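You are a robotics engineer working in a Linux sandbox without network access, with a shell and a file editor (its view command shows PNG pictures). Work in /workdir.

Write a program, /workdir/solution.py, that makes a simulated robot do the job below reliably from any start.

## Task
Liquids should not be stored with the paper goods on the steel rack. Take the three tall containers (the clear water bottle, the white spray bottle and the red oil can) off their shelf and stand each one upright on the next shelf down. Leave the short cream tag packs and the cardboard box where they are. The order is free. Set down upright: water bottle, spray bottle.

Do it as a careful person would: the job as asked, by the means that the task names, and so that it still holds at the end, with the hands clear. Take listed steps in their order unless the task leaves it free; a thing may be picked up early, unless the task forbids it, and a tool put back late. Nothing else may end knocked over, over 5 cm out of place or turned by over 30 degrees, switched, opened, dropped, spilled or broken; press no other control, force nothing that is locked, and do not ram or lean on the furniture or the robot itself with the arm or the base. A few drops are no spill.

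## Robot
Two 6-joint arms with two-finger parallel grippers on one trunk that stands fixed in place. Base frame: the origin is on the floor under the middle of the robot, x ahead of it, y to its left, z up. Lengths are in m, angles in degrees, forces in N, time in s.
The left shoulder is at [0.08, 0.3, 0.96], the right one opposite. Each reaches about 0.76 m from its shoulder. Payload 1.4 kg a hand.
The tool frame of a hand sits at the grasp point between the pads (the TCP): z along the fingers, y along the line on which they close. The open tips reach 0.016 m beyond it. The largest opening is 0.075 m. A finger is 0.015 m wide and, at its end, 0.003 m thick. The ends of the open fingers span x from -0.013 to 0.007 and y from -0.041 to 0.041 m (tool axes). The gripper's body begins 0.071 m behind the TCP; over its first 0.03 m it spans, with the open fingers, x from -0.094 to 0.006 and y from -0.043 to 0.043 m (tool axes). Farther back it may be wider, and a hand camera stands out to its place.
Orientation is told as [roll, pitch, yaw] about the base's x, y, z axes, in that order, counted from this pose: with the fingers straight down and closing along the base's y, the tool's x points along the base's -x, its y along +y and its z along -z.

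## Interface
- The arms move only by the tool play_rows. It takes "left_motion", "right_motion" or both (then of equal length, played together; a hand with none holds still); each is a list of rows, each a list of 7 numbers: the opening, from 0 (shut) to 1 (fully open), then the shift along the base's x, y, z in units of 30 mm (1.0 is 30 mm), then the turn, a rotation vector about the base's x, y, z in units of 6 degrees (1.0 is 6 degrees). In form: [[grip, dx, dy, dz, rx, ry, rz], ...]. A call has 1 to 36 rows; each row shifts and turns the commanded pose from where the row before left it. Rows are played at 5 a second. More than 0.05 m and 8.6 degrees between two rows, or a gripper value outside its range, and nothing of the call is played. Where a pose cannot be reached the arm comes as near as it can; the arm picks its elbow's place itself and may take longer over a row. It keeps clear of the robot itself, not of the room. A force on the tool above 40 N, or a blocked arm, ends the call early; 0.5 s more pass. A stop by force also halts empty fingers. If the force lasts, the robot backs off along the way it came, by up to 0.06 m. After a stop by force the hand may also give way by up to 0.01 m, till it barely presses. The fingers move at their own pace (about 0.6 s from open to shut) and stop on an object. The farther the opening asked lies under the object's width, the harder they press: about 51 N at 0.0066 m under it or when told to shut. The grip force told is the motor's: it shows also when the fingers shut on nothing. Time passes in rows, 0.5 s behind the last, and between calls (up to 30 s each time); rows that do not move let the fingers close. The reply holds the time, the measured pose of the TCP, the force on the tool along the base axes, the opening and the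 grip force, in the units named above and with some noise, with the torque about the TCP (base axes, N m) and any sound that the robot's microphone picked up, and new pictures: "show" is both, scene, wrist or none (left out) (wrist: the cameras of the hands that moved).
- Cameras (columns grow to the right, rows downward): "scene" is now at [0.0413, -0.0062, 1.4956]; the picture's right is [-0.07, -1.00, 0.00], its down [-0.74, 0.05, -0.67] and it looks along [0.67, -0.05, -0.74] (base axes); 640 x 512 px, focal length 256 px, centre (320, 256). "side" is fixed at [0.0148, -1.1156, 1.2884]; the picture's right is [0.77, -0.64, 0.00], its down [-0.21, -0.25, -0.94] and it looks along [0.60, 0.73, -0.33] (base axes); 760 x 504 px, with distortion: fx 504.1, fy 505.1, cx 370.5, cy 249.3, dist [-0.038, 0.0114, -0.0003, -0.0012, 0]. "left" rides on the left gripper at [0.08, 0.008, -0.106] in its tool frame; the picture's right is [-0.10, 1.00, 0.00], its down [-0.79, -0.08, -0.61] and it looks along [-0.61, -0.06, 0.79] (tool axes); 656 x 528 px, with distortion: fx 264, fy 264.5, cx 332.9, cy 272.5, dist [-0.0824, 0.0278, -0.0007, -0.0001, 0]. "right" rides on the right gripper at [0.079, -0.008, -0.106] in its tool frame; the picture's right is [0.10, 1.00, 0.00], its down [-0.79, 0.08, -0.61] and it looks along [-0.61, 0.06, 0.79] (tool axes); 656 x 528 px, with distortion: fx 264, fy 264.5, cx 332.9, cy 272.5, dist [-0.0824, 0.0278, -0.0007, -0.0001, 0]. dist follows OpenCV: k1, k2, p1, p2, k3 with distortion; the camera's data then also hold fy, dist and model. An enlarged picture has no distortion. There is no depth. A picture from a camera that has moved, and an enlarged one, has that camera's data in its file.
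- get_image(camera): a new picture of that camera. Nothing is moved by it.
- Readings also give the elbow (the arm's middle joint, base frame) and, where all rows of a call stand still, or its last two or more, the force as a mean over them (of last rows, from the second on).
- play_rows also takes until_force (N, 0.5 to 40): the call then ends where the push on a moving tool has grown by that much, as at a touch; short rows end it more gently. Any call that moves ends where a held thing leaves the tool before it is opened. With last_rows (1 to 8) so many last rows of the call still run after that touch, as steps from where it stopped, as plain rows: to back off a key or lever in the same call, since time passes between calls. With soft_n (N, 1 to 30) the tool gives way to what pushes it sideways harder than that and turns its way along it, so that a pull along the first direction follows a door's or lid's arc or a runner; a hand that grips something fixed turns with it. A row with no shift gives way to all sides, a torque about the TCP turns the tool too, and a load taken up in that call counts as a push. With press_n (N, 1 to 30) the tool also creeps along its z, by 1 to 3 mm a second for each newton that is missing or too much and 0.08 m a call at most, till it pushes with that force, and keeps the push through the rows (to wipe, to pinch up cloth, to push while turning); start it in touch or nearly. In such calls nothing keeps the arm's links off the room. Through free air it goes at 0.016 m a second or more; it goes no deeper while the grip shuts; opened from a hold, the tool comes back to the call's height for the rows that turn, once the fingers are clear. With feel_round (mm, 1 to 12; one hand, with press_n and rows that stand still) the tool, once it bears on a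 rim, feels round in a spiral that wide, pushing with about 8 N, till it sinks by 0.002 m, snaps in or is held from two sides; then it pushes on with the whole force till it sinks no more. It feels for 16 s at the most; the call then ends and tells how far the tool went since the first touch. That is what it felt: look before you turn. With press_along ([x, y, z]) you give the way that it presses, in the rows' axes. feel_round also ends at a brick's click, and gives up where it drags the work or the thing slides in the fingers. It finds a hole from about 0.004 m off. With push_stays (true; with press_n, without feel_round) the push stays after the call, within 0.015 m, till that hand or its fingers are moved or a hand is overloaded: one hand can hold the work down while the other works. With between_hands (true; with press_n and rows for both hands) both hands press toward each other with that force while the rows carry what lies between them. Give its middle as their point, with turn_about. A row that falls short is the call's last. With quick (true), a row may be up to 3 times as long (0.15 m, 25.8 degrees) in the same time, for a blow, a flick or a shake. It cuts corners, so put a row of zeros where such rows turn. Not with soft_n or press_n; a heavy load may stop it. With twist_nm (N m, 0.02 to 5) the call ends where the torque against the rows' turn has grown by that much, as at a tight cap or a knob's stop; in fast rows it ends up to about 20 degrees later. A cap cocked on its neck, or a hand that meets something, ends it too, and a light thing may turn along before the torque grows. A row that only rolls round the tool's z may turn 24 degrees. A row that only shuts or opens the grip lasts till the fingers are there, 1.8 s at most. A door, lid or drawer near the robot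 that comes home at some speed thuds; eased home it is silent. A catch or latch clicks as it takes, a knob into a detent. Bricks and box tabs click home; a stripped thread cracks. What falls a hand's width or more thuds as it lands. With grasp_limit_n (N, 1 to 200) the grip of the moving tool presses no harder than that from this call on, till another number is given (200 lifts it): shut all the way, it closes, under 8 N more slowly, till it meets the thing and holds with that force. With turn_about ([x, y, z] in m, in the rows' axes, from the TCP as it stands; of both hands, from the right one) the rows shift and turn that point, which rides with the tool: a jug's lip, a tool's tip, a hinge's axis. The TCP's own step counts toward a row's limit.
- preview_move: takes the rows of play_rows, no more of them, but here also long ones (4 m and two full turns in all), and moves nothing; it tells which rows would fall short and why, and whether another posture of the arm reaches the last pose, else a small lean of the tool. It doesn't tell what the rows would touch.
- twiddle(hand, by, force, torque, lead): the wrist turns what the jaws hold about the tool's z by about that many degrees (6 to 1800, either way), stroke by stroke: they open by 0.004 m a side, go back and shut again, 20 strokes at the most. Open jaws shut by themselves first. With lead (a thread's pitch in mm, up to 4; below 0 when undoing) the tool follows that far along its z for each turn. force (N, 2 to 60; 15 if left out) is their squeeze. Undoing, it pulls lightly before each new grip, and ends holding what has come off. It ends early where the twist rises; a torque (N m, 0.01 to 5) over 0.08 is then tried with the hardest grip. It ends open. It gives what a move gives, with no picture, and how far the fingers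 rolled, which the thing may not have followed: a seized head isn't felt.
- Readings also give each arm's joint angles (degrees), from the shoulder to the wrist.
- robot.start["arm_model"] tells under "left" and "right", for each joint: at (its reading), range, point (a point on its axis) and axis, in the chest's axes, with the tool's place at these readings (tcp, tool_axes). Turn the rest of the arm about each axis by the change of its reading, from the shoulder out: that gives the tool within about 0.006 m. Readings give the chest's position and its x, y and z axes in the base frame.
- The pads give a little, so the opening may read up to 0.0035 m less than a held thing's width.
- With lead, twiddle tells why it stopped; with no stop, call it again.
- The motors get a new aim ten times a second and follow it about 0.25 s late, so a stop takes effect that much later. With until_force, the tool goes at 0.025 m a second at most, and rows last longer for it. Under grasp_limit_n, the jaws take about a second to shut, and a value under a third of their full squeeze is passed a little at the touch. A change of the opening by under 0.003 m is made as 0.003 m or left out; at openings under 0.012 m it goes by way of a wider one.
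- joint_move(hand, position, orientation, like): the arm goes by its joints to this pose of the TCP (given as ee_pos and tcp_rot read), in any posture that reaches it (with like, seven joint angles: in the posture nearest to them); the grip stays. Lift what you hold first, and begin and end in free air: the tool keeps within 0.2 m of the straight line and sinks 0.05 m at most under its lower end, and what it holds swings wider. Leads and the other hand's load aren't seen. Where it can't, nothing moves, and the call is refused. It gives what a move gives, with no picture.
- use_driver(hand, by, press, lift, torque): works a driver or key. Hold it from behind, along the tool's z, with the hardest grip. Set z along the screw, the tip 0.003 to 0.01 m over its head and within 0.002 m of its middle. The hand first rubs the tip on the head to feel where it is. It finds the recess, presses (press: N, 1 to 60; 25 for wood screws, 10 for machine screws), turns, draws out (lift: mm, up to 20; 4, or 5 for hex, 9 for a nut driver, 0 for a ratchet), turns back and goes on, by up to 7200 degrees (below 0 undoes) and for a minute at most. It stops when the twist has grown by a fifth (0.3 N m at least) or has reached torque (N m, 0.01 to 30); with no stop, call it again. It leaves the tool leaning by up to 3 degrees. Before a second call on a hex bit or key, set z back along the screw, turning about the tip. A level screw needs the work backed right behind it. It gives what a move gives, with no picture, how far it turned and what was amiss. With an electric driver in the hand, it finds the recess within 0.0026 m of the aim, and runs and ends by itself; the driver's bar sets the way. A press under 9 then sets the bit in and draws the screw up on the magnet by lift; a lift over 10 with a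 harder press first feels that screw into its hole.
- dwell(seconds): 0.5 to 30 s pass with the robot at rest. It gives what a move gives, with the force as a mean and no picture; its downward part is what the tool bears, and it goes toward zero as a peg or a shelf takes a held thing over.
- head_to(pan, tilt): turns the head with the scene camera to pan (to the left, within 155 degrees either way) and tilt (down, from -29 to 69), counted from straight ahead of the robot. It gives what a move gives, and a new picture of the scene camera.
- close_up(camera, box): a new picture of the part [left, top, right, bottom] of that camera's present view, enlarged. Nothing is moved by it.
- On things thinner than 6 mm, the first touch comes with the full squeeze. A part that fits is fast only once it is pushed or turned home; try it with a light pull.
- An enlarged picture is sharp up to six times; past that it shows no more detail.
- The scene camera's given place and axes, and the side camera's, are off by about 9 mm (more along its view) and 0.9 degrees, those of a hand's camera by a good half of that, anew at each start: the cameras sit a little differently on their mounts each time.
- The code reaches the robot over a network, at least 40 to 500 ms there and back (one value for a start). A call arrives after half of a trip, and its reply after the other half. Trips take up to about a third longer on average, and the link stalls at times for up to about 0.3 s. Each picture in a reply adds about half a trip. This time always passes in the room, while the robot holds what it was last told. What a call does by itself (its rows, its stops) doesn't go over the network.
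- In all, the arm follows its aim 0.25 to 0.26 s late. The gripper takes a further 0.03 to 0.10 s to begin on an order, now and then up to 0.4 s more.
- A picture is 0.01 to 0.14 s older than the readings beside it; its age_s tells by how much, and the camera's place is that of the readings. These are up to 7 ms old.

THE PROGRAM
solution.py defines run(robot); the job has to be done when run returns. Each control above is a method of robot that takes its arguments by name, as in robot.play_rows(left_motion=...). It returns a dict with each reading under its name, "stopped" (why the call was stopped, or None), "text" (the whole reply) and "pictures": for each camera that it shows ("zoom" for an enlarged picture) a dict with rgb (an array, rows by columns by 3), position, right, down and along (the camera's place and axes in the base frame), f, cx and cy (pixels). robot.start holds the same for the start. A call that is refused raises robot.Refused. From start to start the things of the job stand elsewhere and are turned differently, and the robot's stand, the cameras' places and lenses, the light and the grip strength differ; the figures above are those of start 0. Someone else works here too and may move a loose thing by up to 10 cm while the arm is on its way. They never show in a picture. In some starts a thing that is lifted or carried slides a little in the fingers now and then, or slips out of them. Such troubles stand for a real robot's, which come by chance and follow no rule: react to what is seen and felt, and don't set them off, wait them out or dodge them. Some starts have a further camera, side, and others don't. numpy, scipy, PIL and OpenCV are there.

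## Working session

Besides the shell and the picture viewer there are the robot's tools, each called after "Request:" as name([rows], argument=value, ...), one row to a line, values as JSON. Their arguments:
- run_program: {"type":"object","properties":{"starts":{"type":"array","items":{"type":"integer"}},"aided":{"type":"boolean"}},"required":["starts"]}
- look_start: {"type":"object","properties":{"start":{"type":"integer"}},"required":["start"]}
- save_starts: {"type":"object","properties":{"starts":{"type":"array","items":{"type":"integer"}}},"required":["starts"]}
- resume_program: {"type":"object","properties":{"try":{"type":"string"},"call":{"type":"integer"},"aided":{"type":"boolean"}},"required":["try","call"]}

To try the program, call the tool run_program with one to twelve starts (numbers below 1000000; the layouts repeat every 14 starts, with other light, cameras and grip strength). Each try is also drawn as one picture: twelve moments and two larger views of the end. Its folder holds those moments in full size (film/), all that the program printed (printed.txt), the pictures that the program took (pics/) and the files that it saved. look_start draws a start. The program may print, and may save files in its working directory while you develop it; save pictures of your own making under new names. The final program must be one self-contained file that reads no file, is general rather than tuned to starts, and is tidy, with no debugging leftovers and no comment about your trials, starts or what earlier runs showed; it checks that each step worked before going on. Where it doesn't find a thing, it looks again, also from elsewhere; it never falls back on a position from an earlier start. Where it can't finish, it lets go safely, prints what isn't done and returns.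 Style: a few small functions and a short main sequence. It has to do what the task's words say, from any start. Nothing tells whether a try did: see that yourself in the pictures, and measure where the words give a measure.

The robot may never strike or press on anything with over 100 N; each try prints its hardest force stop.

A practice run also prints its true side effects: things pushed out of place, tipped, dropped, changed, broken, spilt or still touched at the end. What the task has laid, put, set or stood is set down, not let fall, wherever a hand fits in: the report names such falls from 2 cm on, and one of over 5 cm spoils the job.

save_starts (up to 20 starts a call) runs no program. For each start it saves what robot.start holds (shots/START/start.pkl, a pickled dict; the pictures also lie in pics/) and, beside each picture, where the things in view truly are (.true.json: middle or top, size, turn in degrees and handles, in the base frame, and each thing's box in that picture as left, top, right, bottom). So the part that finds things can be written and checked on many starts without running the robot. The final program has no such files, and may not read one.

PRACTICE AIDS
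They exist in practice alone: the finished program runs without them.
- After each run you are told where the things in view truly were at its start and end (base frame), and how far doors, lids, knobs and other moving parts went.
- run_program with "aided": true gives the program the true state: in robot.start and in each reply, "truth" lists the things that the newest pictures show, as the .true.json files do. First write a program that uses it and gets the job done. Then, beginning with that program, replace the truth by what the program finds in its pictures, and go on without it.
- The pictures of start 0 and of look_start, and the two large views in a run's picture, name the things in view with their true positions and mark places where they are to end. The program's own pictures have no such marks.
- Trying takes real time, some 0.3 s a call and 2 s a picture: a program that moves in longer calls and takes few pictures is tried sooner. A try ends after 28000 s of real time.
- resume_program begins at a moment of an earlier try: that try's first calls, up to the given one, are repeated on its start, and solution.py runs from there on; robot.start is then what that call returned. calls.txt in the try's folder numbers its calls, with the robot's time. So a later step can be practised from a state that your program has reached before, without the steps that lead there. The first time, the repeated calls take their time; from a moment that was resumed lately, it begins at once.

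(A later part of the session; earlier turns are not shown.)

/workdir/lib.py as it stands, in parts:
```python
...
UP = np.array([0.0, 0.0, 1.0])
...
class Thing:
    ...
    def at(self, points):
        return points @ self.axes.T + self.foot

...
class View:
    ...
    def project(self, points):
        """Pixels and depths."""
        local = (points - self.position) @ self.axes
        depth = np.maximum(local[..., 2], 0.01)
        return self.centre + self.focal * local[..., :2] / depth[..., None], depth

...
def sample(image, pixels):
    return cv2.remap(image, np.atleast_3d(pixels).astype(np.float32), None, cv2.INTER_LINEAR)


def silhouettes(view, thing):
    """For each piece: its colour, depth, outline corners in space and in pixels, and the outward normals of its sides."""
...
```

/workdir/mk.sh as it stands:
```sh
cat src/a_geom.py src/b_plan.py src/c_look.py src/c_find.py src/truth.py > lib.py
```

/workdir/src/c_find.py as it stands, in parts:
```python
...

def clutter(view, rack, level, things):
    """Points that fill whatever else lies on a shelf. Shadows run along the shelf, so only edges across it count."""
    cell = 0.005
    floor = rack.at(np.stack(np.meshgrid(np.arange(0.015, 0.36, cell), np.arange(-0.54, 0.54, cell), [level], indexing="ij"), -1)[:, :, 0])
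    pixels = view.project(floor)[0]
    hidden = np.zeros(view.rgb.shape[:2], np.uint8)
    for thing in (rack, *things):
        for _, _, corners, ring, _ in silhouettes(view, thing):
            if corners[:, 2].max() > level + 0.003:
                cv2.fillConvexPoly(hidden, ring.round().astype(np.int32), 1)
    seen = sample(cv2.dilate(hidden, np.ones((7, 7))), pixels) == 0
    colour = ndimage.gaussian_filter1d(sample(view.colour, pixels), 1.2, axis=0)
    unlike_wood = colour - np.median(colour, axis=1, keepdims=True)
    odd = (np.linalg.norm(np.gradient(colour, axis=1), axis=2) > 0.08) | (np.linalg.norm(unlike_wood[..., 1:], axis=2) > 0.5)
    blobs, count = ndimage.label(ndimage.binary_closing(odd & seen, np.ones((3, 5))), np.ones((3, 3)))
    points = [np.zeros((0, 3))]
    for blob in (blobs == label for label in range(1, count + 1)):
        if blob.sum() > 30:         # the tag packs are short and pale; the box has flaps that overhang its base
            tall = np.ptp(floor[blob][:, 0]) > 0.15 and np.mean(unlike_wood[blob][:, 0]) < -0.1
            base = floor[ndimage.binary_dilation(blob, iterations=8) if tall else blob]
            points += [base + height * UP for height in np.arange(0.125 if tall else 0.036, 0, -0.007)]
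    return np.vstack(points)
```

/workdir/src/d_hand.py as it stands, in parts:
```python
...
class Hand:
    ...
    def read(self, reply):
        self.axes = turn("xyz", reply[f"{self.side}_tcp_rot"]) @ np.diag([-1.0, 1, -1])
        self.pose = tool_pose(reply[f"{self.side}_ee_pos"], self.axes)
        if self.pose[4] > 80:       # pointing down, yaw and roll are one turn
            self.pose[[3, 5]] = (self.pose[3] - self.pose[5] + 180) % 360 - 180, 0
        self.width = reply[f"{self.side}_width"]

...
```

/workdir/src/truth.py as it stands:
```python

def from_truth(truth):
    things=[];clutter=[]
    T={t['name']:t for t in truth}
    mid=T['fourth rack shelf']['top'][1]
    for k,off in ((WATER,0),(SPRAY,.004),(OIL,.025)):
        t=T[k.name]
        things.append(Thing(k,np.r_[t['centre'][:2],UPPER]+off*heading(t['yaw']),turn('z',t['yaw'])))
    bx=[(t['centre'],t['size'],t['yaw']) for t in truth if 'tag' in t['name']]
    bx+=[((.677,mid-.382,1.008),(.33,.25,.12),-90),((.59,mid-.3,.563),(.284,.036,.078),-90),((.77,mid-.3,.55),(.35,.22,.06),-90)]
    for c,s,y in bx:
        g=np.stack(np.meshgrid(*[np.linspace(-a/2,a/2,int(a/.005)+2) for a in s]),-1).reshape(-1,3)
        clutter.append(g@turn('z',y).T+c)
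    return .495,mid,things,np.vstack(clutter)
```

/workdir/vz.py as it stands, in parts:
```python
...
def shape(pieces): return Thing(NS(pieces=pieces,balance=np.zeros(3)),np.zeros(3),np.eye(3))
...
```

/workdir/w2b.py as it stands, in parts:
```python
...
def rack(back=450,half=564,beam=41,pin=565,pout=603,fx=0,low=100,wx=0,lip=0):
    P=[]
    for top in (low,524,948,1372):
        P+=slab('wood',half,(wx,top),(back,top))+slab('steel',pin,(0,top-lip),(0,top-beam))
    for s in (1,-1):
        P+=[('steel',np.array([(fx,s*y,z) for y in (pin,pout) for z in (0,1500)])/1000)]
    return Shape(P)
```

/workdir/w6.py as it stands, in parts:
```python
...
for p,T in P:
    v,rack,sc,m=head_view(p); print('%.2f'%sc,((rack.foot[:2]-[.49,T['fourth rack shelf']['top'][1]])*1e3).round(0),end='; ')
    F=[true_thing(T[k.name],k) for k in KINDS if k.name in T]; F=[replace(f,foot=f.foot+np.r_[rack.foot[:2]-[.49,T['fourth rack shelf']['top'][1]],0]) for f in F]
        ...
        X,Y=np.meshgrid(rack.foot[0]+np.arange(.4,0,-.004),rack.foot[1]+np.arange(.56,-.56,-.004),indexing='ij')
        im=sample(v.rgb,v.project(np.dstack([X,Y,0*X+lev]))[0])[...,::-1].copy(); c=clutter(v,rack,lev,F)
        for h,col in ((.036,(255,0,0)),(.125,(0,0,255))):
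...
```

View /workdir/v/a.png

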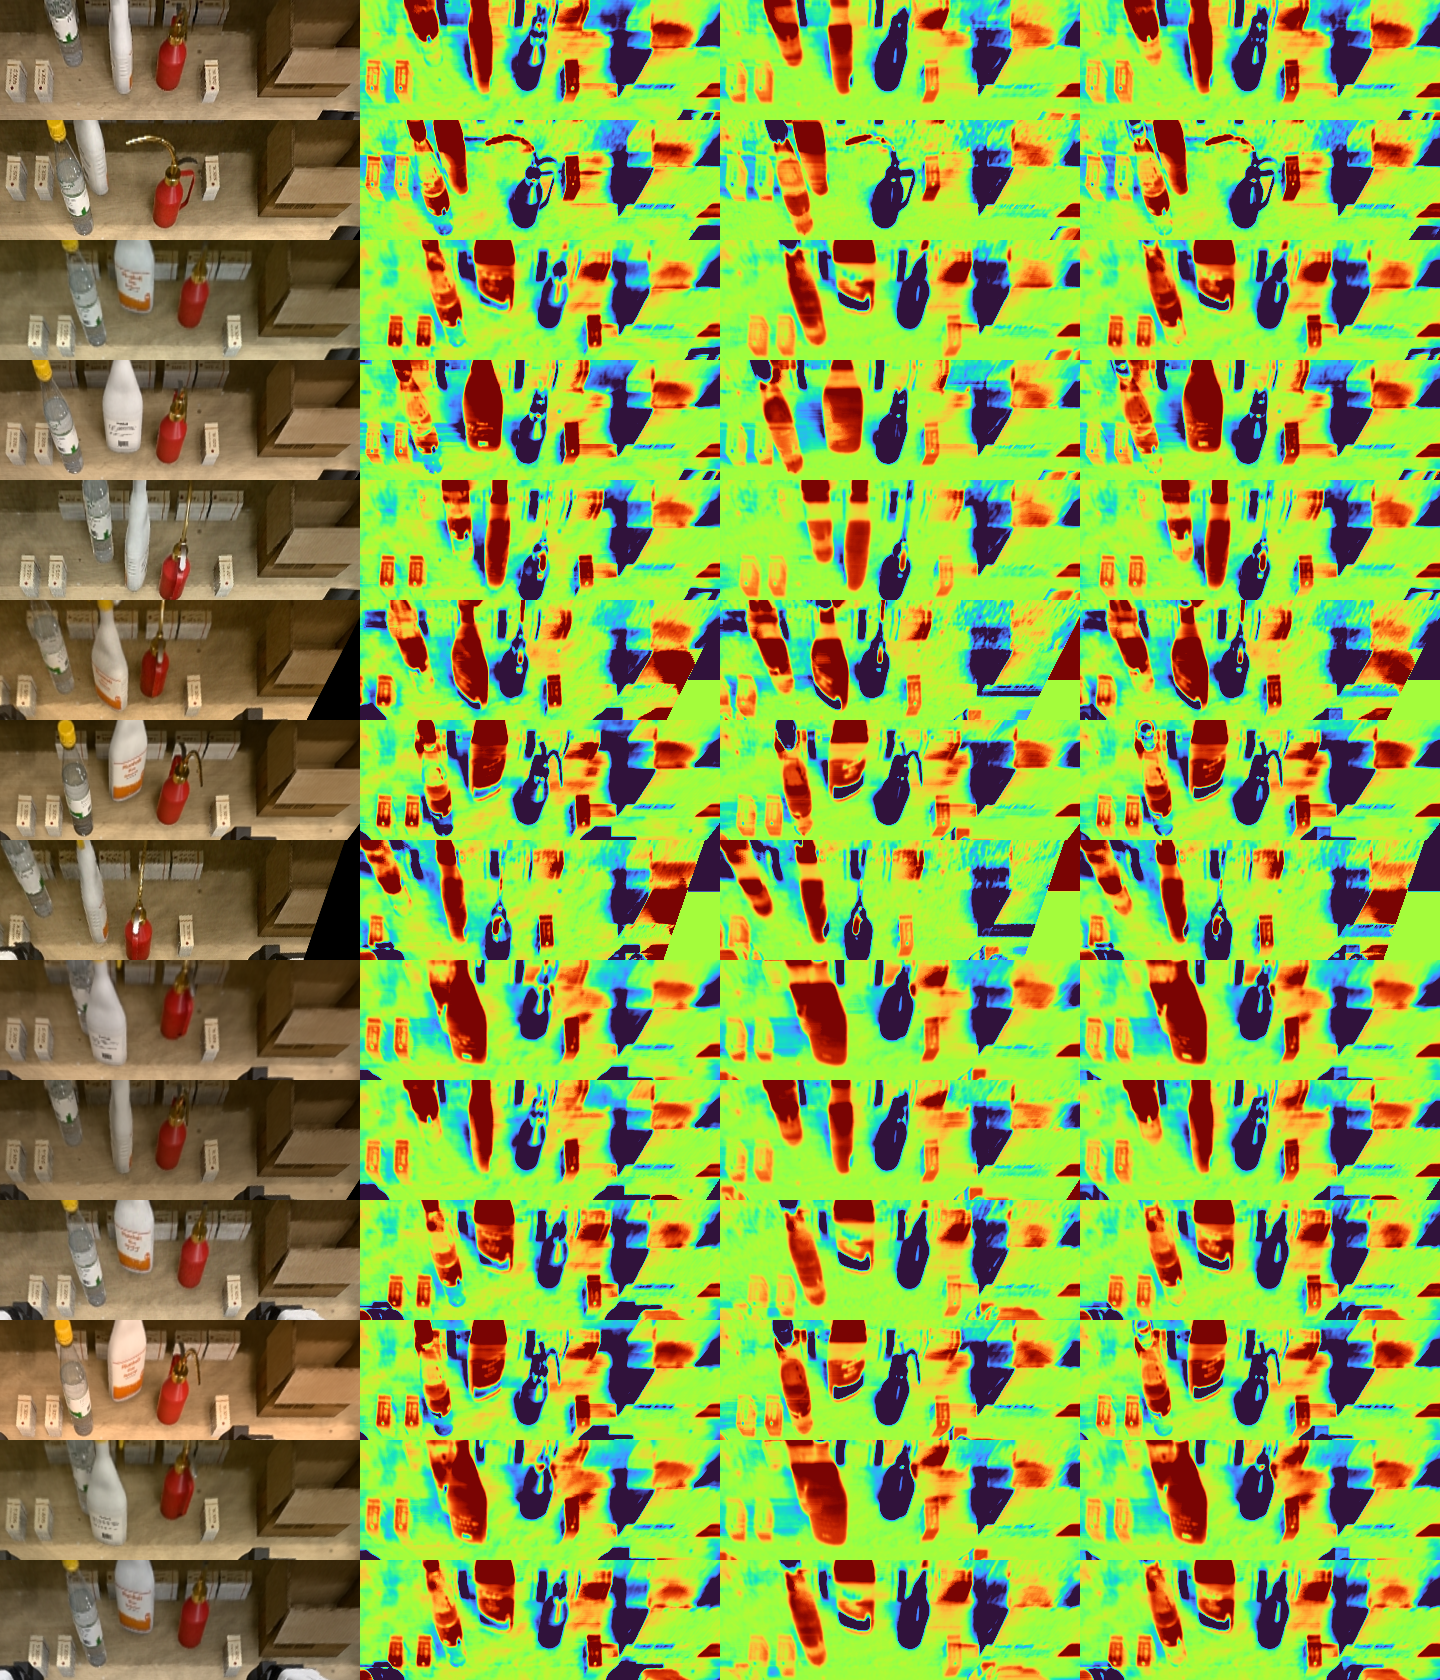

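```bash
cd /workdir && python - <<'E'
s=open('src/c_find.py').read()
a=s.index('def clutter')
s=s[:a]+'''def from_above(view, rack, height, things):
    """A level plane in the rack in 5 mm cells: their places, their colours less the wood's, and which of them are in view."""
    cells = rack.at(np.dstack(np.broadcast_arrays(*np.ogrid[0.015:0.36:0.005, -0.54:0.54:0.005], height)))
    hidden = np.zeros(view.rgb.shape[:2], np.uint8)
    for thing in (rack, *things):
        for _, _, corners, ring, _ in silhouettes(view, thing):
            if corners[:, 2].max() > height + 0.003:
                cv2.fillConvexPoly(hidden, ring.round().astype(np.int32), 1)
    pixels = view.project(cells)[0]
    seen, colour = sample(cv2.dilate(hidden, np.ones((5, 5))), pixels) == 0, sample(view.colour, pixels)
    wood = np.array([np.median(row[shown] if shown.any() else row, axis=0) for row, shown in zip(colour, seen)])
    return cells, ndimage.gaussian_filter1d(colour - wood[:, None], 1.2, axis=0), seen


def blobs(mask):
    labels, count = ndimage.label(ndimage.binary_closing(mask, np.ones((3, 4))), np.ones((3, 3)))
    return [labels == label for label in range(1, count + 1) if np.sum(labels == label) > 30]


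def clutter(view, rack, level, things):
    """Points that fill whatever else is on a shelf: low things with pale tops, and long, dark ones, taken to be tall."""
    cells, colour, seen = from_above(view, rack, level + 0.036, things)
    pale = colour @ (1, -1, -1)
    tops = [cells[blob] for blob in blobs(seen & (np.minimum(pale, ndimage.white_tophat(pale, (1, 23))) > 0.2))]
    cells, colour, seen = from_above(view, rack, level, things)
    edges = (np.linalg.norm(np.gradient(colour, axis=1), axis=2) > 0.08) | (np.linalg.norm(colour[..., 1:], axis=2) > 0.5)
    tops += [cells[ndimage.binary_dilation(blob, iterations=8)] + 0.125 * UP        # flaps overhang a box's base
             for blob in blobs(seen & edges) if np.ptp(cells[blob][:, 0]) > 0.14 and colour[blob][:, 0].mean() < -0.2]
    return np.vstack([np.zeros((0, 3))] + [top - drop * UP for top in tops for drop in np.arange(0, top[0, 2] - level, 0.007)])
'''
open('src/c_find.py','w').write(s)
s=open('w6.py').read()
s=s.replace("np.dstack([X,Y,0*X+lev])","np.dstack([X,Y,0*X+lev+.036])").replace("print('%.2f'%sc,","(sc,").replace(",end='; ')",")")
open('w6.py','w').write(s)
E
sh mk.sh; python w6.py
```

```text
(no output)
```

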